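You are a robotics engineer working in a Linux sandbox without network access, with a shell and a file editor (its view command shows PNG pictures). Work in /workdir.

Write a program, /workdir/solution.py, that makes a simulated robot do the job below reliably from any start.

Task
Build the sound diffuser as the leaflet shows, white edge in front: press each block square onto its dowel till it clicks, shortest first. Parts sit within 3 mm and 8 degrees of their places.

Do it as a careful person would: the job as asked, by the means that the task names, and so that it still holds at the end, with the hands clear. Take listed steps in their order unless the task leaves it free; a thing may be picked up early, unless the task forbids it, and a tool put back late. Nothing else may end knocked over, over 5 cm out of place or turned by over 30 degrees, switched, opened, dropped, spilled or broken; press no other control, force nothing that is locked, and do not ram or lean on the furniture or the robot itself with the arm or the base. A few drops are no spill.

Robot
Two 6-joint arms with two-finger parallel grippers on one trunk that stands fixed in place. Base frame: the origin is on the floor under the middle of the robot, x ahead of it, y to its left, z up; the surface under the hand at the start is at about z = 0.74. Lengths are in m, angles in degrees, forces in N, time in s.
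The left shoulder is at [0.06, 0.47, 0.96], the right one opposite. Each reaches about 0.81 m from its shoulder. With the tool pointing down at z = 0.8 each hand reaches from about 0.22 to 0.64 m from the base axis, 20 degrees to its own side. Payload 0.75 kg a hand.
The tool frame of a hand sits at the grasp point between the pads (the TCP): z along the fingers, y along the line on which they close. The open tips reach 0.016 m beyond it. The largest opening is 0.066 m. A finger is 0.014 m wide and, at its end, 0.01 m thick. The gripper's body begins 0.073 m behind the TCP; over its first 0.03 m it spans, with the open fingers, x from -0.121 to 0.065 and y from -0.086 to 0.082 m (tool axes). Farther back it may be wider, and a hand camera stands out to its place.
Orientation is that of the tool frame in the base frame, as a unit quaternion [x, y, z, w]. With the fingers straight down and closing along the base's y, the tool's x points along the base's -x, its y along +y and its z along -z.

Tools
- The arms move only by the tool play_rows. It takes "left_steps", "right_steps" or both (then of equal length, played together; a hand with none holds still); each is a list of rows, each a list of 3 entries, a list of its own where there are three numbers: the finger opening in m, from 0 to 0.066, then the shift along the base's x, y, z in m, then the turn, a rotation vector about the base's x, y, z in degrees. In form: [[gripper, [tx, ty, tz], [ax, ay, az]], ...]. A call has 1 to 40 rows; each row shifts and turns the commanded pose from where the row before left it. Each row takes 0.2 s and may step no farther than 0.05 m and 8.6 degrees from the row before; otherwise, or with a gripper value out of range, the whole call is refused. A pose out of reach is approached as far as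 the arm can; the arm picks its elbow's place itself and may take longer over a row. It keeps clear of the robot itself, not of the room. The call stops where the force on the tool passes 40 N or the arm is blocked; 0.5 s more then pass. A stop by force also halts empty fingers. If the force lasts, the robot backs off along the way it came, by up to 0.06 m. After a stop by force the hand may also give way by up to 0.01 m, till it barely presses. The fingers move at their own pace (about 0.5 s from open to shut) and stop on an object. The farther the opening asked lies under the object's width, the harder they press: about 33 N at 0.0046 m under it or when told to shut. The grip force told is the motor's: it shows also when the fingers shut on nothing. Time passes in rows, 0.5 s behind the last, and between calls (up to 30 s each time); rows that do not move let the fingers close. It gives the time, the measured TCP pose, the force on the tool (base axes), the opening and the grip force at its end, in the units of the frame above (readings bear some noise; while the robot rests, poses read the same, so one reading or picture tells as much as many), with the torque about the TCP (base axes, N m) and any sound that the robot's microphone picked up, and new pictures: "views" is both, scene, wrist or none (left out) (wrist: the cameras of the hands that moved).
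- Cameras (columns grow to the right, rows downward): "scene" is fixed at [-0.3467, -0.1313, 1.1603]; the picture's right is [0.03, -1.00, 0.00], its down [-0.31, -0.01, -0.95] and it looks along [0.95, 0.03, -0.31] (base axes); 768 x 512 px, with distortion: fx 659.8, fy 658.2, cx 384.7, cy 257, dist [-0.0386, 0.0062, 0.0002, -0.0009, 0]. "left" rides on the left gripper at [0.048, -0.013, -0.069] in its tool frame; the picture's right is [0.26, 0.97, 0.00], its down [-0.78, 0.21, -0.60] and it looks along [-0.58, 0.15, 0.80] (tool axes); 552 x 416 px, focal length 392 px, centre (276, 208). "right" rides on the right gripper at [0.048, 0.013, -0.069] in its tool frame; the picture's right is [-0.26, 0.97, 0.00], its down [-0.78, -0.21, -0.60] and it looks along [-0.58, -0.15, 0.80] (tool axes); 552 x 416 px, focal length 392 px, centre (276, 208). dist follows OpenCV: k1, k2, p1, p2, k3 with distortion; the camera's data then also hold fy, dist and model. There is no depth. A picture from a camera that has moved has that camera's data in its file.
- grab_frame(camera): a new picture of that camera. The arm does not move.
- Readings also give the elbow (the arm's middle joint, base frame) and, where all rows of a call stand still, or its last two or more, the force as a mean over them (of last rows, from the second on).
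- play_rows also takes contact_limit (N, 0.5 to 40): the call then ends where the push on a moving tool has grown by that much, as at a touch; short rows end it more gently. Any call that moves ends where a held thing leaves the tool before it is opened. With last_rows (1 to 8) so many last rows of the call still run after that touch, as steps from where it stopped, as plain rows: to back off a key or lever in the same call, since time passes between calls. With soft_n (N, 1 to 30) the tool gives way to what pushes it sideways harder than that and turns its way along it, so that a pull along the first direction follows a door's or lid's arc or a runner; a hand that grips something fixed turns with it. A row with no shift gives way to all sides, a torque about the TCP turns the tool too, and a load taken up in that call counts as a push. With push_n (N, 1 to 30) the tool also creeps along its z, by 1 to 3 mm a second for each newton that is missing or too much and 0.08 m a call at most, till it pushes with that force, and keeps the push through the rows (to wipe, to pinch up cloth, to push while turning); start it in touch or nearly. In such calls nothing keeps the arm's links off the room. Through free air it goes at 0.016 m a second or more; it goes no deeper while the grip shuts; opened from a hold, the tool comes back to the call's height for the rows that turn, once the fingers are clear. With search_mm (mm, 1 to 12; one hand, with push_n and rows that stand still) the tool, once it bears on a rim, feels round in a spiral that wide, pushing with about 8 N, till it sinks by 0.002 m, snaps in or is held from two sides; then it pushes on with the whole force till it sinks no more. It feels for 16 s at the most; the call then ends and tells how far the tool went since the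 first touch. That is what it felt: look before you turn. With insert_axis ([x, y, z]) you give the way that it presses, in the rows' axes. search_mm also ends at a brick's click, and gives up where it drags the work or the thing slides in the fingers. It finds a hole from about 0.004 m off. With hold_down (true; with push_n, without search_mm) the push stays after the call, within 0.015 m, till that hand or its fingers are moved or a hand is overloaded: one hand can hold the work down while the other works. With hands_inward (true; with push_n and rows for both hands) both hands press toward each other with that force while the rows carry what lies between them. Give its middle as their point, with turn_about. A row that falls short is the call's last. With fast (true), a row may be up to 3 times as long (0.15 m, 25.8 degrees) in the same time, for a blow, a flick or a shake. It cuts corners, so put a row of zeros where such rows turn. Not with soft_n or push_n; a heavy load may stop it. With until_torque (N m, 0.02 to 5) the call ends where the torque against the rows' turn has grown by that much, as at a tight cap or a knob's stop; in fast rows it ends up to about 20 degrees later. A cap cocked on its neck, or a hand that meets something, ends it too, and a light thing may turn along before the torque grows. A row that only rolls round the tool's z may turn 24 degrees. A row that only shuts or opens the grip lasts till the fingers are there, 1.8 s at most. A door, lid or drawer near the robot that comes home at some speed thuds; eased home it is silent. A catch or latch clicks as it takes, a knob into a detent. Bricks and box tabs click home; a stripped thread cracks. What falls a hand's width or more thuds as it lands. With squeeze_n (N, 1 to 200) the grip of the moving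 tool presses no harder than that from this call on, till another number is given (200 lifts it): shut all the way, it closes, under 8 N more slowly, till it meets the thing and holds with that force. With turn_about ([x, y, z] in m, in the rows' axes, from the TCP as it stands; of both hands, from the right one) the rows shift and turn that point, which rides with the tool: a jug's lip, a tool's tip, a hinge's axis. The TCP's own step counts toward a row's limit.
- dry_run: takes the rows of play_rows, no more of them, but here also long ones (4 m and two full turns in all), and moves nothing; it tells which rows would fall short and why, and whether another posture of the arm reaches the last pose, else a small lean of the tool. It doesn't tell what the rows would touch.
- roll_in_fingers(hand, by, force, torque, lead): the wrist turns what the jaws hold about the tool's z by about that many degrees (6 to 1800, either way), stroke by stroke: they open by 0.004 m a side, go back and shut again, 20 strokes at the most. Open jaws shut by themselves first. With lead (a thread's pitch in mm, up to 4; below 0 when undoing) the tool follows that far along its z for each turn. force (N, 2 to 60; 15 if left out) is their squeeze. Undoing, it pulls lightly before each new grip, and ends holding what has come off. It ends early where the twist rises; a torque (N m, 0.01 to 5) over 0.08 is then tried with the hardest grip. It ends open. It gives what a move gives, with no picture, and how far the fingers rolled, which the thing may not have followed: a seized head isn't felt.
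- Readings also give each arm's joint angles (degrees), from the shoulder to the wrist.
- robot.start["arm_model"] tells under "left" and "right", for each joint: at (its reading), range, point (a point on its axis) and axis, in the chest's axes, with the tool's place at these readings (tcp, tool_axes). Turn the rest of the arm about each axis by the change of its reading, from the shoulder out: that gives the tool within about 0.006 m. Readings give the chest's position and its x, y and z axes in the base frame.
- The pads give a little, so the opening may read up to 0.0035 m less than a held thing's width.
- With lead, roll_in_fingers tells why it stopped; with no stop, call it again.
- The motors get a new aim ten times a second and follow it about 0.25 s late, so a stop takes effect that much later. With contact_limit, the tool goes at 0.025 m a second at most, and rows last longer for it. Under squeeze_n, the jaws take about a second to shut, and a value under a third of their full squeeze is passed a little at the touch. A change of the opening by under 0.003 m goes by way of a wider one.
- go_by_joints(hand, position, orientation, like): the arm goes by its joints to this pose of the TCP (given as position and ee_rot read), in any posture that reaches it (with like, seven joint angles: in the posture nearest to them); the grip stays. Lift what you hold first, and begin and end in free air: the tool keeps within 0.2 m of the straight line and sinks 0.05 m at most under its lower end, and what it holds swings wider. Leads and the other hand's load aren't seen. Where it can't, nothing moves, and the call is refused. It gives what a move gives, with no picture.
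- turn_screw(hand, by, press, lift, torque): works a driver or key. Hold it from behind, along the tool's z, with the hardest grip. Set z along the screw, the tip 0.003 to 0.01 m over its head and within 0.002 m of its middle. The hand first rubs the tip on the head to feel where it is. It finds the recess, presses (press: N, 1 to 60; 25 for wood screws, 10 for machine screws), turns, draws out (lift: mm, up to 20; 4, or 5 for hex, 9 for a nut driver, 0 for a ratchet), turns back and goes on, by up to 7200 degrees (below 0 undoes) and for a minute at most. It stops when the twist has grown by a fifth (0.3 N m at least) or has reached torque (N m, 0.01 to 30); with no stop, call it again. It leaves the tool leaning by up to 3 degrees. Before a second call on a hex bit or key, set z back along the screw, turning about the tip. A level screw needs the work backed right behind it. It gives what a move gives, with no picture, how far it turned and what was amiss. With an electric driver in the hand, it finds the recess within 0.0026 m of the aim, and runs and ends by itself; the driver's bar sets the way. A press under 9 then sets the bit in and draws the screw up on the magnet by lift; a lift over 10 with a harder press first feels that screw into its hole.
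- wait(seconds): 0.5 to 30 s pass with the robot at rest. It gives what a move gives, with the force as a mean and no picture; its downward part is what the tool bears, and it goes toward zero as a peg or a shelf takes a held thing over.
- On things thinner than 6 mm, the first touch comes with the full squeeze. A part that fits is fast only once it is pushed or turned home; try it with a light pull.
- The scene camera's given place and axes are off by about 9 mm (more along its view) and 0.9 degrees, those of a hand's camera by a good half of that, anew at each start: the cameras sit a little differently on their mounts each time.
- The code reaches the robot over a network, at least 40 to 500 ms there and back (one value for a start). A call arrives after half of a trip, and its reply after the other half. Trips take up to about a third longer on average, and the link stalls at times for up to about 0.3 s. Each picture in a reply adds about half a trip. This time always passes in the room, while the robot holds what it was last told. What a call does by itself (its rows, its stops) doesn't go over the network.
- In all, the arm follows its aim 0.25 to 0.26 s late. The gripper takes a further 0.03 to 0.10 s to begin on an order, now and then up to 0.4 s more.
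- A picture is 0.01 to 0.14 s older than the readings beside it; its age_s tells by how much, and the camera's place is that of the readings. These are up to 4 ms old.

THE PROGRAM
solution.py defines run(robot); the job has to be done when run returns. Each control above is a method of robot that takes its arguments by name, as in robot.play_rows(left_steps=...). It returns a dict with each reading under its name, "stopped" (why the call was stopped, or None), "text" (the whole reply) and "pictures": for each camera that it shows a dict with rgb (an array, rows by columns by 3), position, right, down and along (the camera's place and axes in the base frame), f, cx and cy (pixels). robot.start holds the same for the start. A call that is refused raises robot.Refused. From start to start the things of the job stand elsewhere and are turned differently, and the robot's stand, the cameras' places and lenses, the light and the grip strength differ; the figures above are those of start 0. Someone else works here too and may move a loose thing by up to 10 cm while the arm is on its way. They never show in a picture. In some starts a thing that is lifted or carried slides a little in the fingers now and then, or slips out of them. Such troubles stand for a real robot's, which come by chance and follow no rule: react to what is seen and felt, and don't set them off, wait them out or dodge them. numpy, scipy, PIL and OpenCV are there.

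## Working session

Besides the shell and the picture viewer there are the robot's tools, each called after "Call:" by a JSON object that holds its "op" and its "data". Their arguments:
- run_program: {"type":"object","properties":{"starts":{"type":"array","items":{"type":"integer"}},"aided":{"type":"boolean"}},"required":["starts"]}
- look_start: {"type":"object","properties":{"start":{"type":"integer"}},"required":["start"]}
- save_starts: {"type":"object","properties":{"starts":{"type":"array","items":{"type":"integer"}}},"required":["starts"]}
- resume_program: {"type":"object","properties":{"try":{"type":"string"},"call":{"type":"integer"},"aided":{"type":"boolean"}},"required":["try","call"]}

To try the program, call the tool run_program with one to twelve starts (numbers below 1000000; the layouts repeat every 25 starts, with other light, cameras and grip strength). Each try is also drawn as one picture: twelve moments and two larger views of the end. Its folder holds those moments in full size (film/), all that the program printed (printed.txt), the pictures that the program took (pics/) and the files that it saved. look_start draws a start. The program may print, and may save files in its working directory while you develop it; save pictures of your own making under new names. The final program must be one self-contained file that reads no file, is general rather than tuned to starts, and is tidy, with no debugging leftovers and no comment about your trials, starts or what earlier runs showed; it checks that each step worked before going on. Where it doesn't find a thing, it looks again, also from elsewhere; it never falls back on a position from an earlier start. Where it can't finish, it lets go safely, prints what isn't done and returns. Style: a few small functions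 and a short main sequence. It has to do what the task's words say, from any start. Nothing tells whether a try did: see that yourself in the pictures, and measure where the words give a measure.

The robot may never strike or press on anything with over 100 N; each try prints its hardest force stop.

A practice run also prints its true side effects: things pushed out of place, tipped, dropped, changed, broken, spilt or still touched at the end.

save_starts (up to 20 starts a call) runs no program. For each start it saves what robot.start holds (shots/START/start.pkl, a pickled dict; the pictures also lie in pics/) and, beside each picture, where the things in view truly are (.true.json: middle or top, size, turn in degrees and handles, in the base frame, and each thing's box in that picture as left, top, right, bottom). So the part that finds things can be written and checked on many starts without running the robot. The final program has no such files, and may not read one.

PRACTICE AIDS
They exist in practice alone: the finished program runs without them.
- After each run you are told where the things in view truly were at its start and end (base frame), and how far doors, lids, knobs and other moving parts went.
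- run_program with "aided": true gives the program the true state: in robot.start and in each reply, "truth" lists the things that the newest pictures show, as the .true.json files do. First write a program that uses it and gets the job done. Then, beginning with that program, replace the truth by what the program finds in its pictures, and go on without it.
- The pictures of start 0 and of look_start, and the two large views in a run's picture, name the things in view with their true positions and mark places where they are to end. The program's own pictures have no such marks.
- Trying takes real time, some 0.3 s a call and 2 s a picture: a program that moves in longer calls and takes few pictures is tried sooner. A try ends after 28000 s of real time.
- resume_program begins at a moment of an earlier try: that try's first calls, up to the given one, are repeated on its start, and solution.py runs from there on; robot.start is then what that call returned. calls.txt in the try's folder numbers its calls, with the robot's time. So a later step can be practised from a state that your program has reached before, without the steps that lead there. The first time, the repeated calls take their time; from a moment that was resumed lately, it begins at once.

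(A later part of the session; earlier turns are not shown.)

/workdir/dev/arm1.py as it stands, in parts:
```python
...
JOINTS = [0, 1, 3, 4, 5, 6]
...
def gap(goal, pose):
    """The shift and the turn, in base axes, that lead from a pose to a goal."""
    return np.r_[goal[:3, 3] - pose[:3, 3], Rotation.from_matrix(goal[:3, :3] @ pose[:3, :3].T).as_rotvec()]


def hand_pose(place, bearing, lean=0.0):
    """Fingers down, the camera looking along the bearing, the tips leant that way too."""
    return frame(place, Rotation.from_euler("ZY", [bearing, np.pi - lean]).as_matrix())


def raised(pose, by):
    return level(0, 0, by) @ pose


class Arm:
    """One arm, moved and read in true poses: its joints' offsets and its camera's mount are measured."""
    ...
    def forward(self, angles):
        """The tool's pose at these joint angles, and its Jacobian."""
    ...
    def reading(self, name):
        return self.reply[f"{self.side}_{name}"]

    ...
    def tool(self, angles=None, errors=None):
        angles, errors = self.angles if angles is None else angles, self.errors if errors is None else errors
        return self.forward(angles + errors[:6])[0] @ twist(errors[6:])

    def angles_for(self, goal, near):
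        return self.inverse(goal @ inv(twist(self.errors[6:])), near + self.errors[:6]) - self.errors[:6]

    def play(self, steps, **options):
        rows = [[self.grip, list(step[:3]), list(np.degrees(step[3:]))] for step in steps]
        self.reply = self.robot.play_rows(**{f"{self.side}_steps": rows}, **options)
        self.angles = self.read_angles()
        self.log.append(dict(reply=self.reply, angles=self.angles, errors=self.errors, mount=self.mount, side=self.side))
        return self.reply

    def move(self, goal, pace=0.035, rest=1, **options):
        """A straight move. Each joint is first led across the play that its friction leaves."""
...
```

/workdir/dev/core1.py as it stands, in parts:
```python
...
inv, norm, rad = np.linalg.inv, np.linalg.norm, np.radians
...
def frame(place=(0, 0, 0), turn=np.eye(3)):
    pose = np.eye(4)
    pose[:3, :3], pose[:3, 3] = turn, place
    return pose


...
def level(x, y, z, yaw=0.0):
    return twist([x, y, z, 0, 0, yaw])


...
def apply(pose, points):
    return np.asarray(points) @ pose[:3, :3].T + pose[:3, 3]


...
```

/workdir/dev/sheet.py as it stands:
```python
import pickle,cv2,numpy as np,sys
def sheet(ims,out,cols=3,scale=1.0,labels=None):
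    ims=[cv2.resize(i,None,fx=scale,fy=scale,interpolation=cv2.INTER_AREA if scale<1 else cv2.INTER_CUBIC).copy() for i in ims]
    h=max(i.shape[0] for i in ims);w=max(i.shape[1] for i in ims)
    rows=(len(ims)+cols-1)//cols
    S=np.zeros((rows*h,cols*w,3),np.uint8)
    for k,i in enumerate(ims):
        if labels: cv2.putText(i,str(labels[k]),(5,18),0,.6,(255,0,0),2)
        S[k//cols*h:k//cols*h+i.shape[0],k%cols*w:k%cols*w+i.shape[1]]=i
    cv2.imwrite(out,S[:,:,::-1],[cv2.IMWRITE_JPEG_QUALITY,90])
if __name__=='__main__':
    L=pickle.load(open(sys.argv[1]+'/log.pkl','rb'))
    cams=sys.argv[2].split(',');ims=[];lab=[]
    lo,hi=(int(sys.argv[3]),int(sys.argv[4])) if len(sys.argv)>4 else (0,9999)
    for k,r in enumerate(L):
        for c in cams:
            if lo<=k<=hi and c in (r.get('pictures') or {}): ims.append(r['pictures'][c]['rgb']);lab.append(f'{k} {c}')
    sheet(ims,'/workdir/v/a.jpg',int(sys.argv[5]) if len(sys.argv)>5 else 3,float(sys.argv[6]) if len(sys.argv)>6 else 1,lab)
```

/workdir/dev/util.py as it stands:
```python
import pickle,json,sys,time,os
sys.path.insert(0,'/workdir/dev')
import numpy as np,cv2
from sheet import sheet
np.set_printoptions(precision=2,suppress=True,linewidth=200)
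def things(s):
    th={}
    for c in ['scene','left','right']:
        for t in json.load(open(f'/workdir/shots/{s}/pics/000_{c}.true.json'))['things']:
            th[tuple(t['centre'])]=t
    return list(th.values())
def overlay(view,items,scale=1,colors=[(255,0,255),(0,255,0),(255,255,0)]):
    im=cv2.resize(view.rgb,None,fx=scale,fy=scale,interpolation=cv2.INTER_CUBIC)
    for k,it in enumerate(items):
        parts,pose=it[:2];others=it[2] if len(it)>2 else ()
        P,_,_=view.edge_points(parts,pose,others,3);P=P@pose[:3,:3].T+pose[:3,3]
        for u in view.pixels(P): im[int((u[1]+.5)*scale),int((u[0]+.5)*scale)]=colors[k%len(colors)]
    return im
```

```bash
cd /workdir; cat > dev/show_out.py <<'E'
import pickle,numpy as np,sys
O=pickle.load(open(sys.argv[1]+'/out.pkl','rb'))
for i in range(0,len(O),8):
    print(O[i][0][:-7].ljust(14),' | '.join('%4.1f %4.1f %4.1f'%tuple(o[2]*1000) for o in O[i:i+8]),' rot %.2f'%np.degrees(max(np.linalg.norm(o[1][3:]) for o in O[i+2:i+8])))
E
python dev/show_out.py $(ls -d runs/*_start10 | tail -1)
```

```text
27 0.005 open   0.1  2.4  6.0 |  3.8 -0.8  8.6 | -4.7  1.1 -9.0 | -4.1  1.3 -10.2 | -3.0  1.3 -9.8 | -3.3  1.3 -9.7 | -2.7  1.3 -9.4 | -2.4  1.4 -7.6  rot 0.96
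27 0.01 open    6.4 -2.6 10.5 | -1.0  0.7  0.8 |  1.2 -1.8 -0.1 |  0.6 -0.3 -1.8 |  1.1  0.5 -2.2 |  1.2  0.5 -0.9 |  1.4  0.4 -1.8 |  1.6  0.8 -2.0  rot 0.49
27 0.005 fb     6.0 -0.3  9.9 |  2.5 -1.3  5.8 | -1.5  1.2 -4.3 |  1.3  1.9  1.8 |  0.0  1.1  1.0 |  0.5  1.5 -2.9 |  0.1  1.5 -0.6 |  2.1  1.2  0.6  rot 0.39
10 0.005 open   3.8 -4.5  8.6 |  0.9 -1.0  1.0 | -0.9  0.9 -2.0 | -1.3  1.0 -3.7 | -1.6  1.3 -3.2 | -2.2  1.2 -4.2 | -1.9  1.4 -3.4 | -0.6  1.3 -3.5  rot 0.25
10 0.01 open    4.1  4.0  2.9 |  0.6 -1.2  1.7 | -0.5  0.2 -2.0 | -0.1  0.2 -2.2 |  0.2  0.2 -2.0 |  1.0  0.2 -2.2 |  0.4  0.6 -2.1 |  2.0  0.3 -1.6  rot 0.38
10 0.005 fb     3.4 -1.8  2.9 |  2.4 -0.6  1.8 | -1.5  0.6  0.4 | -0.3  0.6 -0.6 |  3.4 -0.1  5.1 |  2.7  0.4 -2.0 | -2.3  1.1 -4.4 | -0.1 -0.6  1.7  rot 0.94
18 0.005 open   2.1 -3.6  2.1 | -1.2  1.9 -1.3 |  1.5 -1.3  1.1 |  0.6  0.4 -0.7 |  0.4  0.5  0.1 |  1.2  0.6 -1.4 |  1.4  1.2 -0.1 |  1.4  0.8  0.6  rot 0.37
18 0.01 open    0.6  0.2  4.2 |  1.7 -0.5  4.2 | -1.2 -0.6 -5.1 | -0.7 -0.0 -5.0 | -0.5  0.5 -4.6 | -0.6  0.7 -4.9 |  0.2  0.7 -4.4 |  0.8  0.7 -4.0  rot 0.37
18 0.005 fb     1.7 -3.2  3.2 | -1.2 -0.1 -1.6 |  0.5  0.8  0.5 |  0.7  0.4  1.8 |  1.6  1.0  2.4 |  0.4  0.8 -1.4 | -1.9  0.8 -2.2 |  0.9  0.8  2.3  rot 0.37
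38 0.005 open   2.7 -1.0  3.9 | -0.5 -0.2 -0.5 |  0.7  0.0  0.3 |  1.3  0.1  0.1 |  0.6  0.2 -1.2 |  1.6 -0.1 -1.2 |  1.7  0.3 -1.7 |  3.5 -0.1  2.2  rot 0.40
38 0.01 open    1.8  0.5  2.4 | -3.5  0.0  1.8 |  2.7  0.1  5.2 |  1.2  0.2 -0.5 |  1.9  0.6 -0.3 |  1.6  0.3 -0.0 |  2.2  0.4 -0.1 |  2.2  0.7  0.2  rot 0.45
38 0.005 fb     2.8 -1.4  3.7 |  0.5  1.8 -0.0 | -0.2 -1.9 -0.1 | -0.9  0.6 -2.4 |  0.7  0.1  0.1 |  0.9  0.0 -1.2 | -0.4  0.9  1.3 |  0.0  1.5 -1.0  rot 0.44
0 0.005 open    7.2 -1.8  6.7 | -0.1 -1.6 -0.4 | -1.6  0.8 -1.5 |  0.4  1.4  2.0 | -1.7  1.9 -0.2 | -0.7  1.7  0.3 | -0.6  1.9 -0.4 |  0.2  1.8  1.0  rot 0.34
0 0.01 open     4.5 -2.1  5.4 | -0.3 -0.3  1.0 |  0.9 -0.7  1.0 |  2.0 -0.7  0.4 |  0.1 -0.5 -0.0 | -0.4  0.0 -0.4 | -0.9  0.9 -0.6 |  0.1  0.8  0.7  rot 0.51
0 0.005 fb      8.6 -4.7  8.7 | -2.6  0.7 -1.0 |  0.7 -0.4  1.0 |  1.1  1.1 -0.4 |  0.5  0.9  1.3 | -0.9  1.0 -1.4 |  1.1  0.9  0.7 |  0.6  0.7  0.6  rot 0.41
```

```bash
cd /workdir; cat > solution.py <<'E'
import sys,os
sys.path.insert(0,'/workdir/dev')
from util import *
from arm1 import *
def run(robot):
    out=[]
    A=Arm(robot,'right')
    A.move(hand_pose([.6,-.47,.9],0,rad(15)));A.move(hand_pose([.62,-.47,.88],0,rad(15)),pace=.005)
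    for ax,st,n in((2,-.0004,14),(2,-.002,10),(0,.0005,14),(1,.0005,20),(4,rad(.1),16),(3,rad(.1),16),(5,rad(.1),16)):
        for i in range(n):
            w=np.zeros(6);w[ax]=st;A.play([w,np.zeros(6)])
            out.append((ax,st,np.array(A.reading('joint angles'))[JOINTS],A.reading('position'),A.reading('ee_rot'),np.degrees(np.linalg.solve(A.forward(A.angles)[1],w)),A.reading('ft_force'),A.reading('elbow')))
    pickle.dump(out,open('out.pkl','wb'))
    print('\n'*30)
E
```

```text
(no output)
```

Call:
{"op": "run_program", "data": {"starts": [10]}}

```text
start 10: the program ran to its end; ended at 122 s after 108 calls; force stops 0; side effects: none; picture: runs/011_start10/film.png
truly, at the start (base frame, m): diffuser base middle [0.555, -0.228, 0.761], turned -47.0 degrees; low block middle [0.337, 0.059, 0.774], turned -45.0 degrees; short block middle [0.288, 0.011, 0.761], turned -45.0 degrees; tall block middle [0.386, 0.108, 0.786], turned -45.0 degrees; short block middle [0.337, -0.038, 0.761], turned -45.0 degrees; long block middle [0.435, 0.157, 0.799], turned -45.0 degrees; low block middle [0.386, 0.011, 0.774], turned -45.0 degrees; long block middle [0.484, 0.108, 0.799], turned -45.0 degrees; short block middle [0.386, -0.087, 0.761], turned -45.0 degrees; tall block middle [0.435, 0.059, 0.786], turned -45.0 degrees; long block middle [0.532, 0.059, 0.799], turned -45.0 degrees; tall block middle [0.484, 0.011, 0.786], turned -45.0 degrees; tall block middle [0.532, -0.038, 0.786], turned -45.0 degrees; low block middle [0.435, -0.038, 0.774], turned -45.0 degrees; short block middle [0.435, -0.136, 0.761], turned -45.0 degrees; low block middle [0.484, -0.087, 0.774], turned -45.0 degrees
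truly, at the end (base frame, m): diffuser base middle [0.555, -0.228, 0.761], turned -47.0 degrees; low block middle [0.337, 0.059, 0.774], turned -45.0 degrees; short block middle [0.288, 0.011, 0.761], turned -45.0 degrees; tall block middle [0.386, 0.108, 0.786], turned -45.0 degrees; short block middle [0.337, -0.038, 0.761], turned -45.0 degrees; long block middle [0.435, 0.157, 0.799], turned -45.0 degrees; low block middle [0.386, 0.011, 0.774], turned -45.0 degrees; long block middle [0.484, 0.108, 0.799], turned -45.0 degrees; short block middle [0.386, -0.087, 0.761], turned -45.0 degrees; tall block middle [0.435, 0.059, 0.786], turned -45.0 degrees; long block middle [0.532, 0.059, 0.799], turned -45.0 degrees; tall block middle [0.484, 0.011, 0.786], turned -45.0 degrees; tall block middle [0.532, -0.038, 0.786], turned -45.0 degrees; low block middle [0.435, -0.038, 0.774], turned -45.0 degrees; short block middle [0.435, -0.136, 0.761], turned -45.0 degrees; low block middle [0.484, -0.087, 0.774], turned -45.0 degrees
```

```bash
cd /workdir; python - $(ls -d runs/*_start10 | tail -1) <<'E'
import pickle,numpy as np,sys
O=pickle.load(open(sys.argv[1]+'/out.pkl','rb'))
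last=None
for i,o in enumerate(O):
    if o[:2]!=last:
        print('axis',o[0],round(o[1],4),'ideal dq',np.round(o[5],2));ref=O[max(i-1,0)];last=o[:2]
    print('  ',' '.join('%4.1f'%v for v in o[2]-ref[2]),'|',' '.join('%5.1f'%v for v in 1000*(np.array(o[3])-ref[3])))
E
```

```text
axis 2 -0.0004 ideal dq [-0.    0.03  0.03  0.   -0.06 -0.  ]
    0.0  0.0  0.0  0.0  0.0  0.0 |   0.0   0.0   0.0
    0.0  0.1  0.0  0.0 -0.1  0.0 |   0.4   0.1   0.1
    0.1  0.1  0.0  0.0 -0.1  0.0 |   0.4   0.2   0.1
    0.1  0.1  0.0  0.0 -0.1  0.0 |   0.5   0.3   0.0
    0.1  0.1  0.0  0.0 -0.2  0.0 |   0.8   0.2   0.1
    0.1  0.1  0.0  0.0 -0.2  0.0 |   0.9   0.3   0.0
    0.1  0.1  0.0 -0.1 -0.2  0.0 |   0.9   0.4  -0.1
    0.1  0.1  0.0 -0.1 -0.4  0.0 |   1.6   0.7  -0.3
    0.1  0.1  0.0 -0.1 -0.4  0.0 |   1.6   0.7  -0.4
    0.1  0.2  0.0 -0.1 -0.5  0.0 |   1.5   0.9  -1.1
    0.1  0.2  0.0 -0.1 -0.5  0.0 |   1.6   1.0  -1.3
    0.1  0.4  0.0 -0.1 -0.5  0.0 |   1.3   1.0  -3.1
    0.1  0.4  0.0 -0.1 -0.6  0.0 |   1.7   1.0  -3.1
    0.1  0.4  0.0 -0.1 -0.7  0.0 |   2.0   0.8  -3.1
axis 2 -0.002 ideal dq [-0.    0.14  0.15  0.   -0.29 -0.  ]
    0.0  0.1  0.1  0.0 -0.4  0.0 |   0.8   0.1  -0.2
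    0.1  0.2  0.1  0.0 -0.7  0.0 |   1.4   0.2  -1.3
    0.1  0.4  0.1  0.0 -0.8  0.0 |   1.3   0.3  -3.3
    0.1  0.5  0.2  0.0 -1.0  0.0 |   1.7   0.3  -4.5
    0.1  0.8  0.3  0.0 -1.5  0.0 |   2.2   0.6  -7.9
    0.1  0.9  0.5  0.0 -1.8  0.0 |   1.8   0.3  -9.9
    0.1  0.9  0.8  0.0 -2.1  0.0 |   1.1   0.5 -11.5
    0.1  1.3  1.0  0.0 -2.3  0.0 |   0.8   0.1 -15.4
    0.1  1.3  1.0  0.0 -2.4  0.0 |   0.9   0.2 -16.3
    0.1  1.6  1.0  0.0 -2.6  0.0 |   1.0   0.4 -18.9
axis 0 0.0005 ideal dq [ 0.    0.1  -0.18 -0.    0.08  0.  ]
    0.0  0.0  0.0  0.0  0.0  0.0 |   0.0   0.0  -0.3
    0.0  0.0  0.0  0.0  0.0  0.0 |  -0.1   0.0  -0.5
    0.0  0.1  0.0  0.0  0.0  0.0 |  -0.4  -0.1  -0.8
    0.0  0.2  0.0 -0.1  0.1  0.0 |  -0.5   0.1  -2.0
    0.0  0.3  0.0 -0.1  0.2  0.1 |  -1.1   0.1  -2.8
    0.0  0.3 -0.1 -0.1  0.2  0.1 |  -0.9   0.2  -2.7
    0.0  0.6 -0.4 -0.1  0.2  0.1 |  -0.1   0.1  -3.7
    0.0  0.6 -0.5 -0.1  0.4  0.1 |   0.0   0.2  -3.2
    0.0  0.7 -0.8 -0.1  0.5  0.1 |   1.1   0.2  -3.1
    0.0  0.8 -1.0 -0.1  0.5  0.1 |   1.5   0.3  -3.0
    0.0  0.8 -1.0 -0.1  0.5  0.1 |   1.9   0.2  -3.0
    0.0  0.9 -1.1 -0.1  0.6  0.1 |   2.1   0.2  -2.9
    0.0  1.2 -1.7 -0.1  0.9  0.1 |   3.6   0.2  -2.9
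    0.0  1.3 -1.7 -0.1  0.9  0.1 |   3.7   0.2  -3.1
axis 1 0.0005 ideal dq [ 0.06 -0.    0.   -0.02 -0.    0.06]
    0.0  0.0  0.0  0.0  0.0  0.0 |   0.1   0.0   0.0
    0.0  0.1 -0.1  0.0  0.0  0.0 |   0.3   0.2  -0.7
    0.1  0.1 -0.1  0.0  0.0  0.0 |   0.3   0.2  -0.6
    0.1  0.1 -0.1  0.0  0.0  0.1 |   0.4   0.3  -0.6
    0.1  0.1 -0.2  0.0  0.0  0.1 |   0.4   0.4  -0.7
    0.1  0.1 -0.2 -0.1  0.0  0.2 |   0.4   0.7  -0.7
    0.1  0.1 -0.1 -0.1  0.0  0.3 |   0.5   0.9  -0.8
    0.3  0.1 -0.2 -0.1  0.0  0.4 |   0.4   2.0  -0.7
    0.3  0.1 -0.2 -0.1  0.0  0.4 |   0.5   2.1  -0.7
    0.3  0.1 -0.2 -0.1  0.1  0.4 |   0.4   2.2  -0.8
    0.3  0.1 -0.2 -0.1  0.1  0.4 |   0.6   2.3  -0.7
    0.4  0.1 -0.2 -0.2  0.1  0.5 |   0.5   3.0  -0.9
    0.5  0.2 -0.2 -0.2  0.0  0.6 |   0.4   3.7  -1.0
    0.5  0.2 -0.3 -0.2  0.0  0.7 |   0.5   4.5  -1.1
    0.6  0.2 -0.3 -0.2  0.0  0.7 |   0.6   4.6  -1.2
    0.6  0.2 -0.3 -0.3  0.0  0.8 |   0.7   5.0  -0.8
    0.6  0.2 -0.3 -0.3  0.0  0.8 |   0.8   5.1  -0.8
    0.7  0.2 -0.3 -0.3  0.0  0.9 |   0.7   5.8  -0.8
    0.7  0.2 -0.3 -0.3  0.0  0.9 |   0.8   5.9  -0.8
    0.8  0.2 -0.4 -0.3  0.0  1.0 |   1.1   6.3  -0.9
axis 4 0.0017 ideal dq [-0.    0.06 -0.13  0.    0.17 -0.  ]
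    0.0  0.0  0.0  0.0  0.1  0.0 |   0.0   0.2   0.0
    0.0  0.1  0.0  0.0  0.1  0.1 |   0.1   0.8  -0.3
    0.1  0.1  0.0 -0.1  0.0  0.1 |   0.2   0.9  -0.3
    0.1  0.1  0.0 -0.1  0.0  0.1 |   0.2   1.0  -0.5
    0.1  0.1 -0.2 -0.1  0.7  0.3 |  -0.7   1.0   0.2
    0.1  0.1 -0.3 -0.1  0.7  0.3 |  -0.6   1.1   0.3
    0.1  0.2 -0.6  0.1  1.3  0.2 |  -1.1   1.7   1.0
    0.1  0.2 -0.7  0.1  1.4  0.2 |  -0.9   1.8   1.0
    0.1  0.3 -0.7  0.1  1.4  0.2 |  -0.8   1.9   1.1
    0.1  0.3 -0.7  0.1  1.4  0.2 |  -0.7   2.0   1.1
    0.1  0.3 -0.8  0.1  1.4  0.2 |  -0.6   2.0   1.1
    0.1  0.3 -0.8  0.1  1.4  0.2 |  -0.8   2.3   0.9
    0.1  0.7 -1.5  0.1  2.5  0.2 |  -1.7   2.2   0.1
    0.2  0.7 -1.5  0.1  2.5  0.2 |  -1.5   2.3   0.1
    0.2  0.7 -1.6  0.1  2.5  0.2 |  -1.4   2.4   0.1
    0.2  0.8 -1.6  0.1  2.6  0.2 |  -1.7   2.4   0.1
axis 3 0.0017 ideal dq [-0.04 -0.    0.    0.13 -0.   -0.08]
    0.0  0.0 -0.1  0.0  0.1  0.0 |   0.4   0.1   0.5
    0.0  0.0 -0.2  0.0  0.1  0.0 |   0.7   0.3   0.5
    0.0  0.1 -0.3  0.0  0.1  0.0 |   0.9   0.4   0.6
    0.0  0.1 -0.3  0.5  0.1  0.0 |   0.9   1.8   0.3
    0.0  0.1 -0.3  0.5  0.1  0.0 |   1.0   1.8   0.3
    0.0  0.1 -0.4  0.5  0.1  0.0 |   1.0   1.9   0.2
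    0.0  0.1 -0.4  0.5  0.1  0.0 |   1.1   1.9   0.3
    0.0  0.1 -0.4  0.5  0.1  0.0 |   1.2   1.9   0.3
    0.0  0.1 -0.4  1.1  0.1 -0.8 |   1.5   3.8   0.4
    0.0  0.2 -0.4  1.1  0.1 -0.8 |   1.4   3.7   0.3
    0.0  0.2 -0.4  1.1  0.1 -0.9 |   1.5   3.7   0.2
    0.0  0.2 -0.4  1.2  0.1 -0.9 |   1.5   3.6   0.2
    0.0  0.2 -0.5  1.2  0.1 -0.9 |   1.6   3.6   0.2
    0.0  0.2 -0.5  1.5  0.1 -0.9 |   1.6   4.3   0.3
    0.0  0.2 -0.5  1.5  0.1 -0.9 |   1.5   4.3   0.2
   -0.1  0.2 -0.5  1.5  0.1 -0.9 |   1.5   4.2   0.2
axis 5 0.0017 ideal dq [-0.01  0.   -0.    0.03  0.01 -0.12]
   -0.1  0.0  0.0  0.6  0.0 -0.5 |   0.0   0.0  -0.1
   -0.1  0.0  0.0  0.6  0.0 -0.5 |   0.1  -0.1  -0.1
   -0.2  0.0  0.0  0.6  0.0 -0.5 |   0.1  -0.2  -0.1
   -0.2  0.0  0.0  0.6  0.0 -0.5 |   0.1  -0.3  -0.1
   -0.2  0.0  0.0  0.6  0.1 -1.0 |   0.0  -0.4  -0.2
   -0.2  0.1  0.0  0.6  0.1 -1.0 |   0.1  -0.5  -0.3
   -0.2  0.1  0.0  0.6  0.1 -1.0 |   0.1  -0.5  -0.4
   -0.2  0.1  0.0  0.6  0.1 -1.0 |   0.2  -0.6  -0.4
   -0.2  0.1  0.0  0.6  0.1 -1.0 |   0.2  -0.7  -0.6
   -0.2  0.1  0.0  0.6  0.2 -1.0 |  -0.2  -0.7  -0.7
   -0.2  0.1  0.0  0.9 -0.1 -1.8 |   0.7  -0.3  -0.5
   -0.2  0.1  0.0  0.9 -0.2 -1.8 |   0.9  -0.4  -0.5
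   -0.2  0.1  0.0  0.9 -0.2 -1.8 |   0.8  -0.5  -0.7
   -0.3  0.1  0.0  0.9 -0.2 -1.8 |   0.7  -0.6  -0.8
   -0.3  0.1  0.0  0.9 -0.2 -1.8 |   0.6  -0.7  -1.0
   -0.3  0.1  0.0  0.9  0.0 -2.2 |   0.0  -0.6  -1.4
```

```bash
cd /workdir; python - <<'E'
import pickle,numpy as np
np.set_printoptions(precision=2,suppress=True,linewidth=200,floatmode='fixed')
for s in (10,3):
  O=pickle.load(open(f'runs/008_start{s}/out.pkl','rb'))
  for k in range(3):
    S=O[48*k:48*k+48];J=[0,1,3,4,5,6]
    q=np.array([np.array(o['raw'])[J] for o in S]);c=np.degrees([o['cmd'] for o in S]);lag=(c-q)[1:];dq=np.diff(q,axis=0)
    hi=[lag[dq[:,j]>.25,j] for j in range(6)];lo=[lag[dq[:,j]<-.25,j] for j in range(6)]
    print(s,k,q[0],'play',np.array([(h.mean()-l.mean())/2 for h,l in zip(hi,lo)]),'bias',np.array([(h.mean()+l.mean())/2 for h,l in zip(hi,lo)]),'sd',np.array([np.r_[h-h.mean(),l-l.mean()].std() for h,l in zip(hi,lo)]))
E
```

```text
10 0 [39.50 32.40 70.10  3.10 58.40 -6.90] play [0.25 0.88 0.32 0.02 0.03 0.05] bias [ 0.34 -0.45 -0.61 -1.07 -0.17  0.75] sd [0.08 0.18 0.30 0.13 0.21 0.20]
10 1 [55.40 34.10 72.00 -6.10 45.10 12.90] play [ 0.22  0.86  0.39  0.07 -0.02  0.08] bias [ 0.20 -0.38 -1.15 -1.02  0.35  0.86] sd [0.07 0.14 0.34 0.20 0.29 0.27]
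10 2 [ 26.60  13.70  95.70   4.80  62.20 -20.10] play [0.34 0.62 0.57 0.06 0.10 0.24] bias [ 1.13 -0.72 -1.09 -1.47  0.76  1.95] sd [0.11 0.16 0.20 0.13 0.19 0.09]
3 0 [39.20 32.80 69.40  3.60 59.00 -7.20] play [0.30 0.80 0.37 0.06 0.03 0.31] bias [ 0.44 -0.52 -0.32 -1.61 -0.63  1.05] sd [0.03 0.18 0.29 0.18 0.28 0.13]
3 1 [54.90 34.10 71.90 -5.40 44.90 12.10] play [ 0.26  0.91  0.37  0.02 -0.05  0.10] bias [ 0.46 -0.21 -0.80 -1.88  0.14  1.71] sd [0.10 0.12 0.33 0.21 0.29 0.24]
3 2 [ 27.50  12.90  95.60   4.30  62.60 -18.60] play [0.30 0.63 0.41 0.11 0.11 0.28] bias [ 0.37 -0.06 -1.01 -1.17  0.34  0.92] sd [0.08 0.08 0.16 0.10 0.19 0.24]
```

```bash
cd /workdir; cat > solution.py <<'E'
import sys,os
sys.path.insert(0,'/workdir/dev')
from util import *
from arm1 import *
PL=rad([.22,.8,.36,.03,.03,.1])
def run(robot):
    out=[]
    A=Arm(robot,'right');A.s=np.zeros(6)
    def move(goal,pace=.035,rest=0):
        q0,q1=A.angles,A.angles_for(goal,A.angles);way=gap(goal,A.tool())
        n=int(np.ceil(max(norm(way[:3])/pace,norm(way[3:])/rad(7),1)))
        S=[A.s]
        for q in(q0,q1):
            m=np.linalg.solve(A.forward(q)[1],way);S.append(np.where(abs(m)>rad(.08),np.sign(m),S[-1]))
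        aims=[A.forward(q+s*PL)[0] for q,s in zip((q0,q0,q1),S)]
        A.play(([gap(aims[1],aims[0])] if (S[0]!=S[1]).any() else [])+[gap(aims[2],aims[1])/n]*n+[np.zeros(6)]*rest);A.s=S[2]
    def err(goal):
        bot=goal[:3,3]+[0,0,-.06];return bot-apply(A.tool()@inv(goal),bot)
    for az,r,ln,hd,z in[(-5,.66,27,10,.87),(-8,.58,10,-10,.9),(0,.62,18,20,.86),(-10,.69,38,0,.88),(-5,.5,0,5,.9)]:
      for step,gain,pace in((.006,.35,.006),(.006,.7,.006),(.006,.5,.002),(.003,.5,.003),(.012,.5,.006)):
        P=hand_pose([.06+r*np.cos(rad(az)),-.47+r*np.sin(rad(az)),z],rad(az+hd),rad(ln))
        move(level(-.05,.04,.03)@P);move(raised(P,.02));move(raised(P,.008),.006)
        E=[err(P)]
        for k in range(9 if step<.01 else 6):
            T=A.tool();w=gap(P,T)*gain;w[2]=-step
            move(frame(T[:3,3]+w[:3],Rotation.from_rotvec(w[3:]).as_matrix()@T[:3,:3]),pace*1.2);E.append(err(P))
        out.append((ln,step,gain,pace,np.array(E)))
    pickle.dump(out,open('out.pkl','wb'))
    print('\n'*30)
E
cat > dev/show_out.py <<'E'
import pickle,numpy as np,sys
O=pickle.load(open(sys.argv[1]+'/out.pkl','rb'))
G={}
for o in O:
    E=o[4]*1000;G.setdefault(o[1:4],[]).append(E[3:,:2])
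    print(o[:4],' | '.join('%4.1f %4.1f'%tuple(e[:2]) for e in E),' dz',np.round(np.diff(E[:,2])).astype(int))
for k,v in G.items(): v=np.vstack(v);print(k,'rms',np.sqrt((v**2).mean(0)).round(2),'max',abs(v).max(0).round(1))
E
```

```text
(no output)
```

Call:
{"op": "run_program", "data": {"starts": [10]}}

```text
start 10: the program ran to its end; ended at 343 s after 285 calls; force stops 0; side effects: none; picture: runs/012_start10/film.png
truly, at the start (base frame, m): diffuser base middle [0.555, -0.228, 0.761], turned -47.0 degrees; low block middle [0.337, 0.059, 0.774], turned -45.0 degrees; short block middle [0.288, 0.011, 0.761], turned -45.0 degrees; tall block middle [0.386, 0.108, 0.786], turned -45.0 degrees; short block middle [0.337, -0.038, 0.761], turned -45.0 degrees; long block middle [0.435, 0.157, 0.799], turned -45.0 degrees; low block middle [0.386, 0.011, 0.774], turned -45.0 degrees; long block middle [0.484, 0.108, 0.799], turned -45.0 degrees; short block middle [0.386, -0.087, 0.761], turned -45.0 degrees; tall block middle [0.435, 0.059, 0.786], turned -45.0 degrees; long block middle [0.532, 0.059, 0.799], turned -45.0 degrees; tall block middle [0.484, 0.011, 0.786], turned -45.0 degrees; tall block middle [0.532, -0.038, 0.786], turned -45.0 degrees; low block middle [0.435, -0.038, 0.774], turned -45.0 degrees; short block middle [0.435, -0.136, 0.761], turned -45.0 degrees; low block middle [0.484, -0.087, 0.774], turned -45.0 degrees
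truly, at the end (base frame, m): diffuser base middle [0.555, -0.228, 0.761], turned -47.0 degrees; low block middle [0.337, 0.059, 0.774], turned -45.0 degrees; short block middle [0.288, 0.011, 0.761], turned -45.0 degrees; tall block middle [0.386, 0.108, 0.786], turned -45.0 degrees; short block middle [0.337, -0.038, 0.761], turned -45.0 degrees; long block middle [0.435, 0.157, 0.799], turned -45.0 degrees; low block middle [0.386, 0.011, 0.774], turned -45.0 degrees; long block middle [0.484, 0.108, 0.799], turned -45.0 degrees; short block middle [0.386, -0.087, 0.761], turned -45.0 degrees; tall block middle [0.435, 0.059, 0.786], turned -45.0 degrees; long block middle [0.532, 0.059, 0.799], turned -45.0 degrees; tall block middle [0.484, 0.011, 0.786], turned -45.0 degrees; tall block middle [0.532, -0.038, 0.786], turned -45.0 degrees; low block middle [0.435, -0.038, 0.774], turned -45.0 degrees; short block middle [0.435, -0.136, 0.761], turned -45.0 degrees; low block middle [0.484, -0.087, 0.774], turned -45.0 degrees
```

```bash
cd /workdir; python dev/show_out.py $(ls -d runs/*_start10 | tail -1)
```

```text
(27, 0.006, 0.35, 0.006) -2.4 -1.1 |  0.1 -3.0 |  0.4 -1.6 |  1.9  0.0 |  0.1  0.9 |  0.9  1.2 |  0.8  1.4 |  0.5  1.9 |  0.7 -0.1 |  0.7 -0.2  dz [9 4 7 5 5 8 5 6 6]
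(27, 0.006, 0.7, 0.006)  0.8  0.2 |  0.9  0.4 |  2.3 -0.9 | -0.0  0.3 | -0.0  0.5 |  1.4 -1.4 | -0.9  1.3 |  2.6  1.4 | -2.8 -0.1 |  0.3 -0.3  dz [ 7  6  5  5  7  4 10  0  8]
(27, 0.006, 0.5, 0.002)  0.4 -3.1 |  1.7 -2.8 |  1.2 -1.9 |  1.2 -1.9 |  2.5 -2.1 | -2.1 -1.4 | -1.9 -1.6 | -0.4 -0.8 |  1.0  0.5 |  1.2  0.6  dz [8 8 6 8 1 5 7 6 6]
(27, 0.003, 0.5, 0.003) -0.3 -0.7 | -0.9 -1.2 | -0.5 -1.2 | -0.2 -2.1 |  1.0 -1.9 | -0.8 -1.3 |  2.0 -1.9 | -0.1 -0.0 |  0.6  0.4 |  1.7  0.6  dz [ 3  0  3  6  0  9 -1  5  4]
(27, 0.012, 0.5, 0.006)  0.0 -0.7 |  0.1 -0.7 |  0.4 -0.8 |  4.2 -1.8 | -0.1 -2.1 | -0.0 -1.5 |  0.1 -1.9  dz [11 11 18  8 10 12]
(10, 0.006, 0.35, 0.006) -1.6  0.3 | -1.1  0.1 | -1.1  0.1 |  0.2  0.1 |  1.2 -0.0 |  0.8  0.1 | -1.0  0.3 |  0.3 -0.0 |  1.8  0.4 |  1.1  1.4  dz [6 5 8 6 6 5 6 9 4]
(10, 0.006, 0.7, 0.006)  1.7 -1.3 | -5.5  0.7 | -2.8  1.8 |  0.6  1.4 |  0.9  0.4 |  0.2  0.3 |  0.3 -0.1 | -0.6  0.1 |  0.4  0.0 |  0.7  1.0  dz [1 6 8 5 6 7 6 6 6]
(10, 0.006, 0.5, 0.002)  0.0 -1.6 |  2.0 -2.0 |  4.3 -0.8 |  1.5 -1.0 | -1.6 -1.4 | -1.0 -1.6 | -0.7 -1.2 |  0.0  0.2 |  1.2  0.2 |  2.4  0.3  dz [ 4 10  5  3  7  7  5  7  9]
(10, 0.003, 0.5, 0.003)  0.1  0.7 | -1.4  0.5 | -1.0  0.4 |  0.9  0.1 |  2.1 -0.1 |  1.5  0.0 |  1.9  0.1 | -0.1  0.3 | -1.2  0.6 | -1.2  0.6  dz [2 3 5 8 0 4 0 2 3]
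(10, 0.012, 0.5, 0.006) -0.5 -0.9 |  1.1 -1.5 | -0.3 -1.4 |  0.8 -1.4 |  0.9 -1.8 |  0.8 -1.6 |  0.7 -1.7  dz [16  8 12 12 13 12]
(18, 0.006, 0.35, 0.006)  0.0  0.4 | -0.7  0.2 |  0.3  0.3 |  0.5 -0.2 |  1.0 -1.3 |  1.6 -1.6 | -1.1 -0.4 |  0.5 -0.4 | -0.3 -0.2 | -0.6 -0.8  dz [6 6 7 9 5 4 7 5 6]
(18, 0.006, 0.7, 0.006) -0.6 -1.6 | -2.2 -1.2 |  0.1 -1.6 |  0.6 -1.5 | -1.2 -0.7 |  0.1 -0.8 |  0.3 -0.5 |  4.7 -1.4 |  0.0 -0.3 | -1.5  0.1  dz [ 6  6  5  6  7  6 11  5  3]
(18, 0.006, 0.5, 0.002) -1.0 -0.7 | -1.3 -1.4 | -0.1 -0.5 | -0.4  0.2 |  0.1  0.6 | -0.1  0.6 |  0.3  0.6 |  1.0 -1.9 |  0.2 -1.1 |  1.0  0.3  dz [5 9 6 5 4 6 9 3 7]
(18, 0.003, 0.5, 0.003) -0.0 -2.4 | -1.3 -3.3 | -0.8 -2.7 | -0.2 -1.8 |  2.8 -0.2 |  3.5 -0.1 | -2.3  0.9 | -0.5  0.6 |  0.2  0.4 |  1.6  0.6  dz [ 2  4  3  8  3 -3  6  3  3]
(18, 0.012, 0.5, 0.006) -0.2 -1.4 |  2.0 -2.7 |  0.7 -2.0 | -0.8 -1.1 | -0.2 -1.1 |  0.7 -1.1 |  0.0 -0.8  dz [14 10 12 11 12 13]
(38, 0.006, 0.35, 0.006)  0.6  0.3 |  0.1 -1.9 |  0.2 -1.4 |  0.3 -1.6 |  0.8 -2.9 |  1.6 -3.7 |  0.0 -2.9 | -0.7 -2.5 |  0.0 -2.4 | -0.1 -2.4  dz [ 8  4  7  6 10  4  4  6  7]
(38, 0.006, 0.7, 0.006)  1.9 -1.1 |  0.4 -1.0 |  0.4 -1.0 |  0.3 -2.1 |  1.3 -2.3 |  0.1 -1.0 | -0.3 -0.3 |  1.5 -1.6 |  0.6 -1.8 | -1.8 -0.5  dz [ 4  3  5  8  7  5 10  5  3]
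(38, 0.006, 0.5, 0.002) -3.0 -2.4 | -0.6 -2.9 |  0.3 -1.3 | -0.1 -1.4 | -0.2 -1.4 |  1.2 -1.9 |  0.8  0.3 |  0.5  0.5 |  0.2  0.5 |  0.2  0.2  dz [10  6  7  4  8  5  6  4  8]
(38, 0.003, 0.5, 0.003) -1.4 -1.8 | -2.1 -1.7 | -1.4 -0.4 | -0.8 -0.3 | -1.5 -0.4 | -0.3 -0.8 |  1.6 -1.3 |  1.3 -0.6 |  0.6  2.7 | -2.9  1.9  dz [ 2  1  3  0  9  6  1  3 -1]
(38, 0.012, 0.5, 0.006)  1.0 -1.8 | -0.7 -1.6 |  0.8 -1.8 | -0.2 -1.6 |  3.1 -1.8 | -0.0 -0.8 |  0.4 -0.9  dz [ 5 11 13 17  8 15]
(0, 0.006, 0.35, 0.006) -0.6  0.4 | -0.2  0.4 | -0.5  0.5 |  0.4  0.6 |  0.2  0.8 |  0.4  0.8 |  0.1  1.0 |  1.2  1.0 |  0.6  1.5 |  0.5  1.1  dz [4 7 6 6 6 5 7 4 6]
(0, 0.006, 0.7, 0.006)  1.8  0.8 |  1.4  1.5 | -0.4  0.7 | -0.3  1.0 |  0.2  2.3 |  1.3 -0.6 |  1.7 -0.9 |  0.9 -0.8 | -1.6 -0.9 | -0.1 -1.0  dz [6 6 6 6 6 5 8 5 6]
(0, 0.006, 0.5, 0.002) -1.0 -1.0 | -1.9 -0.8 | -0.4  0.4 |  0.6  0.4 |  1.4  0.5 |  0.9  0.5 |  0.2  0.4 | -1.0  0.6 | -0.6  0.7 |  1.0  0.5  dz [5 8 5 5 7 6 5 7 7]
(0, 0.003, 0.5, 0.003)  0.8 -0.8 | -0.3 -0.5 |  1.0 -0.9 | -0.2 -0.8 | -0.2  0.1 | -0.2  0.1 | -0.0  3.1 |  0.5  2.5 |  2.7  0.9 |  3.4  0.9  dz [2 4 2 4 2 3 5 4 5]
(0, 0.012, 0.5, 0.006) -1.4  0.1 | -2.2 -1.1 | -2.4 -1.1 | -0.7 -1.4 |  0.6 -0.3 |  0.5  2.8 |  2.1  1.3  dz [10 13 11 12 12 12]
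(0.006, 0.35, 0.006) rms [0.85 1.45] max [1.9 3.7]
(0.006, 0.7, 0.006) rms [1.34 1.09] max [4.7 2.3]
(0.006, 0.5, 0.002) rms [1.1  1.03] max [2.5 2.1]
(0.003, 0.5, 0.003) rms [1.56 1.21] max [3.5 3.1]
(0.012, 0.5, 0.006) rms [1.35 1.54] max [4.2 2.8]
```

```bash
cd /workdir; cat > solution.py <<'E'
import sys,os
sys.path.insert(0,'/workdir/dev')
from util import *
from arm1 import *
def run(robot):
    out=[]
    A=Arm(robot,'right')
    P=hand_pose([.66,-.52,.9],rad(8),rad(20))
    def series(name,w,n,rows=1,**o):
        t0=time.time()
        A.move(raised(P,.04));A.move(raised(P,.015),pace=.005);A.play([np.r_[0,0,-.005,0,0,0]]*3);T0=A.tool();r0=np.array(A.reading('joint angles'))[JOINTS];s0=A.reply['t']
        E=[]
        for i in range(n):
            A.play([w/rows]*rows,**o);E.append((gap(A.tool(),T0),np.array(A.reading('joint angles'))[JOINTS]-r0,A.reply['stopped']))
        out.append((name,E,time.time()-t0,A.reply['t']-s0))
    series('soft rot',np.r_[0,0,-.002,0,0,rad(.1)],10,soft_n=30)
    series('soft down',np.r_[0,0,-.006,0,0,0],10,soft_n=30)
    series('plain down',np.r_[0,0,-.006,0,0,0],10)
    series('contact down',np.r_[0,0,-.006,0,0,0],6,contact_limit=15)
    series('push',np.zeros(6),1,push_n=6,insert_axis=[0,0,-1])
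    series('push',np.zeros(6),1,push_n=15,insert_axis=[0,0,-1])
    pickle.dump(out,open('out.pkl','wb'))
    print('\n'*30)
E
cat > dev/show_out.py <<'E'
import pickle,numpy as np,sys
np.set_printoptions(precision=2,suppress=True,linewidth=200,floatmode='fixed')
O=pickle.load(open(sys.argv[1]+'/out.pkl','rb'))
for name,E,t,s in O:
    print(name,'real',round(t,1),'sim',round(s,1))
    for g,r,st in E: print('   ',g[:3]*1000,np.degrees(g[3:]),r,st or '')
E
```

```text
(no output)
```

Call:
{"op": "run_program", "data": {"starts": [10,11]}}

```text
start 10: the program ran to its end; ended at 65 s after 56 calls; force stops 0; side effects: none; picture: runs/013_start10/film.png
truly, at the start (base frame, m): diffuser base middle [0.555, -0.228, 0.761], turned -47.0 degrees; low block middle [0.337, 0.059, 0.774], turned -45.0 degrees; short block middle [0.288, 0.011, 0.761], turned -45.0 degrees; tall block middle [0.386, 0.108, 0.786], turned -45.0 degrees; short block middle [0.337, -0.038, 0.761], turned -45.0 degrees; long block middle [0.435, 0.157, 0.799], turned -45.0 degrees; low block middle [0.386, 0.011, 0.774], turned -45.0 degrees; long block middle [0.484, 0.108, 0.799], turned -45.0 degrees; short block middle [0.386, -0.087, 0.761], turned -45.0 degrees; tall block middle [0.435, 0.059, 0.786], turned -45.0 degrees; long block middle [0.532, 0.059, 0.799], turned -45.0 degrees; tall block middle [0.484, 0.011, 0.786], turned -45.0 degrees; tall block middle [0.532, -0.038, 0.786], turned -45.0 degrees; low block middle [0.435, -0.038, 0.774], turned -45.0 degrees; short block middle [0.435, -0.136, 0.761], turned -45.0 degrees; low block middle [0.484, -0.087, 0.774], turned -45.0 degrees
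truly, at the end (base frame, m): diffuser base middle [0.555, -0.228, 0.761], turned -47.0 degrees; low block middle [0.337, 0.059, 0.774], turned -45.0 degrees; short block middle [0.288, 0.011, 0.761], turned -45.0 degrees; tall block middle [0.386, 0.108, 0.786], turned -45.0 degrees; short block middle [0.337, -0.038, 0.761], turned -45.0 degrees; long block middle [0.435, 0.157, 0.799], turned -45.0 degrees; low block middle [0.386, 0.011, 0.774], turned -45.0 degrees; long block middle [0.484, 0.108, 0.799], turned -45.0 degrees; short block middle [0.386, -0.087, 0.761], turned -45.0 degrees; tall block middle [0.435, 0.059, 0.786], turned -45.0 degrees; long block middle [0.532, 0.059, 0.799], turned -45.0 degrees; tall block middle [0.484, 0.011, 0.786], turned -45.0 degrees; tall block middle [0.532, -0.038, 0.786], turned -45.0 degrees; low block middle [0.435, -0.038, 0.774], turned -45.0 degrees; short block middle [0.435, -0.136, 0.761], turned -45.0 degrees; low block middle [0.484, -0.087, 0.774], turned -45.0 degrees

start 11: the program ran to its end; ended at 61 s after 56 calls; force stops 0; side effects: none; picture: runs/013_start11/film.png
truly, at the start (base frame, m): diffuser base middle [0.602, -0.192, 0.761], turned -48.0 degrees; low block middle [0.337, 0.059, 0.774], turned -45.0 degrees; short block middle [0.288, 0.011, 0.761], turned -45.0 degrees; tall block middle [0.386, 0.108, 0.786], turned -45.0 degrees; short block middle [0.337, -0.038, 0.761], turned -45.0 degrees; long block middle [0.435, 0.157, 0.799], turned -45.0 degrees; low block middle [0.386, 0.011, 0.774], turned -45.0 degrees; long block middle [0.484, 0.108, 0.799], turned -45.0 degrees; short block middle [0.386, -0.087, 0.761], turned -45.0 degrees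; tall block middle [0.435, 0.059, 0.786], turned -45.0 degrees; long block middle [0.532, 0.059, 0.799], turned -45.0 degrees; tall block middle [0.484, 0.011, 0.786], turned -45.0 degrees; tall block middle [0.532, -0.038, 0.786], turned -45.0 degrees; low block middle [0.435, -0.038, 0.774], turned -45.0 degrees; short block middle [0.435, -0.136, 0.761], turned -45.0 degrees; low block middle [0.484, -0.087, 0.774], turned -45.0 degrees
truly, at the end (base frame, m): diffuser base middle [0.602, -0.192, 0.761], turned -48.0 degrees; low block middle [0.337, 0.059, 0.774], turned -45.0 degrees; short block middle [0.288, 0.011, 0.761], turned -45.0 degrees; tall block middle [0.386, 0.108, 0.786], turned -45.0 degrees; short block middle [0.337, -0.038, 0.761], turned -45.0 degrees; long block middle [0.435, 0.157, 0.799], turned -45.0 degrees; low block middle [0.386, 0.011, 0.774], turned -45.0 degrees; long block middle [0.484, 0.108, 0.799], turned -45.0 degrees; short block middle [0.386, -0.087, 0.761], turned -45.0 degrees; tall block middle [0.435, 0.059, 0.786], turned -45.0 degrees; long block middle [0.532, 0.059, 0.799], turned -45.0 degrees; tall block middle [0.484, 0.011, 0.786], turned -45.0 degrees; tall block middle [0.532, -0.038, 0.786], turned -45.0 degrees; low block middle [0.435, -0.038, 0.774], turned -45.0 degrees; short block middle [0.435, -0.136, 0.761], turned -45.0 degrees; low block middle [0.484, -0.087, 0.774], turned -45.0 degrees
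```

```bash
cd /workdir; python dev/show_out.py $(ls -d runs/*_start10 | tail -1); python dev/show_out.py $(ls -d runs/*_start11 | tail -1) | grep real; ls -la --time-style=full-iso runs/013*/
```

```text
soft rot real 14.6 sim 8.9
    [-0.10  0.10 -3.60] [ 0.04 -0.24 -0.11] [ 0.00  0.00  0.70  0.00 -0.90  0.00] 
    [-1.40  0.10 -7.30] [-0.11 -0.01 -0.02] [ 0.00  0.10  1.40  0.00 -1.50  0.00] 
    [-1.00  0.10 -7.80] [-0.08 -0.23 -0.14] [ 0.00  0.10  1.50  0.00 -1.70  0.00] 
    [-0.60  0.20 -8.60] [-0.10 -0.25 -0.02] [ 0.10  0.10  1.50  0.00 -1.90  0.00] 
    [ -1.80   0.80 -12.50] [-0.09  0.22  0.45] [ 0.10  0.40  1.60  0.20 -1.80 -0.60] 
    [ -1.50   0.80 -13.20] [-0.09  0.22  0.45] [ 0.10  0.50  1.60  0.20 -1.90 -0.60] 
    [ -1.10   0.80 -15.10] [-0.09  0.11  0.45] [ 0.10  0.70  1.60  0.20 -2.10 -0.60] 
    [ -1.20   1.00 -16.70] [-0.22  0.10  0.54] [ 0.10  0.70  2.00  0.20 -2.60 -0.70] 
    [ -0.90   2.00 -18.00] [-0.08 -0.14  1.15] [ 0.10  0.70  2.30  0.60 -3.00 -1.50] 
    [ -0.60   2.40 -20.30] [ 0.02 -0.13  1.28] [ 0.10  0.90  2.30  0.80 -3.20 -1.70] 
soft down real 12.9 sim 9.2
    [-0.30  0.60 -5.00] [ 0.23 -0.32  0.15] [ 0.00  0.00  1.00  0.30 -1.20 -0.20] 
    [ 0.10  0.60 -7.20] [ 0.16 -0.69  0.02] [ 0.00  0.00  1.60  0.30 -2.10 -0.30] 
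    [ 0.70  0.50 -9.90] [ 0.17 -1.05  0.14] [ 0.00  0.00  2.20  0.40 -3.00 -0.40] 
    [ -0.00   1.10 -13.70] [ 0.04 -1.17  0.23] [ 0.00  0.00  3.00  0.50 -4.00 -0.60] 
    [  0.70   0.90 -16.20] [-0.02 -1.62  0.09] [ 0.00  0.00  3.50  0.60 -4.90 -0.70] 
    [  0.60   0.80 -21.50] [-0.02 -1.62  0.09] [ 0.00  0.40  4.00  0.60 -5.70 -0.70] 
    [  0.30   1.30 -28.30] [-0.02 -1.62  0.09] [ 0.00  0.70  4.60  0.70 -6.70 -0.90] 
    [  0.50   1.10 -34.40] [ 0.07 -1.62  0.23] [ 0.00  1.20  5.00  0.80 -7.50 -1.10] 
    [  1.00   1.10 -40.00] [ 0.07 -1.62  0.23] [ 0.00  1.60  5.30  0.80 -8.30 -1.20] 
    [  0.30   1.30 -46.20] [ 0.07 -1.62  0.23] [ 0.00  2.00  5.90  0.90 -9.20 -1.30] 
plain down real 12.7 sim 9.1
    [-0.20 -0.10 -4.00] [ 0.04 -0.22 -0.12] [ 0.00  0.00  0.80  0.00 -0.90  0.00] 
    [-0.30 -0.40 -7.80] [-0.06 -0.46 -0.14] [ 0.00  0.00  1.70  0.10 -2.00 -0.20] 
    [ -0.40  -0.40 -10.20] [-0.06 -0.82 -0.02] [ 0.00  0.00  2.20  0.20 -2.80 -0.30] 
    [  0.30  -0.60 -15.40] [-0.06 -0.82 -0.02] [-0.10  0.30  2.70  0.20 -3.60 -0.40] 
    [  0.90  -0.70 -22.30] [-0.06 -0.82 -0.02] [-0.10  1.00  2.80  0.30 -4.40 -0.60] 
    [  0.30  -1.00 -27.20] [-0.06 -0.82 -0.02] [-0.10  1.10  3.50  0.40 -5.20 -0.80] 
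    [ -0.20  -2.00 -34.20] [-0.03 -0.81 -0.13] [-0.20  1.40  4.30  0.50 -6.30 -0.80] 
    [ -0.50  -1.80 -39.10] [-0.03 -0.93 -0.13] [-0.20  1.60  5.00  0.50 -7.30 -1.00] 
    [ -0.10  -2.10 -45.10] [-0.05 -0.93 -0.02] [-0.20  2.20  5.10  0.60 -7.90 -1.10] 
    [ -0.40  -2.40 -52.00] [-0.06 -0.70 -0.02] [-0.20  2.70  5.50  0.70 -8.70 -1.30] 
contact down real 9.8 sim 5.6
    [ 0.60 -0.20 -2.40] [-0.09 -0.37 -0.02] [ 0.00  0.00  0.60  0.00 -1.00 -0.10] 
    [ 0.70 -0.00 -5.80] [-0.09 -0.59  0.09] [ 0.00  0.00  1.40  0.10 -2.00 -0.30] 
    [ 1.70 -0.20 -6.90] [-0.15 -1.07 -0.04] [-0.10  0.00  1.80  0.20 -2.80 -0.30] 
    [  1.70  -0.20 -10.30] [-0.14 -1.29 -0.04] [-0.10  0.00  2.50  0.30 -3.70 -0.50] 
    [  1.00  -0.30 -14.50] [-0.24 -1.55 -0.06] [-0.10  0.00  3.40  0.30 -4.80 -0.60] 
    [  1.30  -0.20 -18.90] [-0.14 -1.54  0.08] [-0.10  0.30  3.70  0.40 -5.50 -0.80] 
push real 5.2 sim 0.9
    [ 0.30  0.70 -2.30] [ 0.25 -0.12 -0.07] [ 0.00  0.10  0.40  0.30 -0.60  0.00] 
push real 5.1 sim 1.0
    [-0.90  0.30 -4.50] [-0.10 -0.25 -0.02] [ 0.00  0.00  1.00  0.10 -1.10 -0.10] 
soft rot real 15.6 sim 8.5
soft down real 12.6 sim 8.5
plain down real 12.4 sim 8.3
contact down real 9.1 sim 5.2
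push real 5.1 sim 0.8
push real 5.0 sim 0.8
runs/013_start10/:
total 1328
drwxr-xr-x  4 agent agent    4096 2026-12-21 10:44:56.423673216 +0000 .
drwxr-xr-x 18 agent agent    4096 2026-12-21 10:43:45.575669004 +0000 ..
-rw-r--r--  1 agent agent    1106 1970-01-01 00:00:00.000000000 +0000 calls.txt
drwxr-xr-x  2 agent agent    4096 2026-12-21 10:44:56.387673214 +0000 film
-rw-r--r--  1 agent agent 1322783 1970-01-01 00:00:00.000000000 +0000 film.png
-rw-r--r--  1 agent agent    6375 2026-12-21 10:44:49.039362897 +0000 out.pkl
drwxr-xr-x  2 agent agent    4096 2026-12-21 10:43:46.409664137 +0000 pics
-rw-r--r--  1 agent agent      31 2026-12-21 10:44:49.039362897 +0000 printed.txt
-rw-r--r--  1 agent agent    1083 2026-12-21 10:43:45.582885849 +0000 solution.py

runs/013_start11/:
total 1360
drwxr-xr-x  4 agent agent    4096 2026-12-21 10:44:52.023672954 +0000 .
drwxr-xr-x 18 agent agent    4096 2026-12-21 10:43:45.575669004 +0000 ..
-rw-r--r--  1 agent agent    1106 1970-01-01 00:00:00.000000000 +0000 calls.txt
drwxr-xr-x  2 agent agent    4096 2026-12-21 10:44:51.987672952 +0000 film
-rw-r--r--  1 agent agent 1352537 1970-01-01 00:00:00.000000000 +0000 film.png
-rw-r--r--  1 agent agent    6375 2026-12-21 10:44:43.529175221 +0000 out.pkl
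drwxr-xr-x  2 agent agent    4096 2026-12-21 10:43:42.347668812 +0000 pics
-rw-r--r--  1 agent agent      31 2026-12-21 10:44:43.529175221 +0000 printed.txt
-rw-r--r--  1 agent agent    1083 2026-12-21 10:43:41.501929918 +0000 solution.py
```

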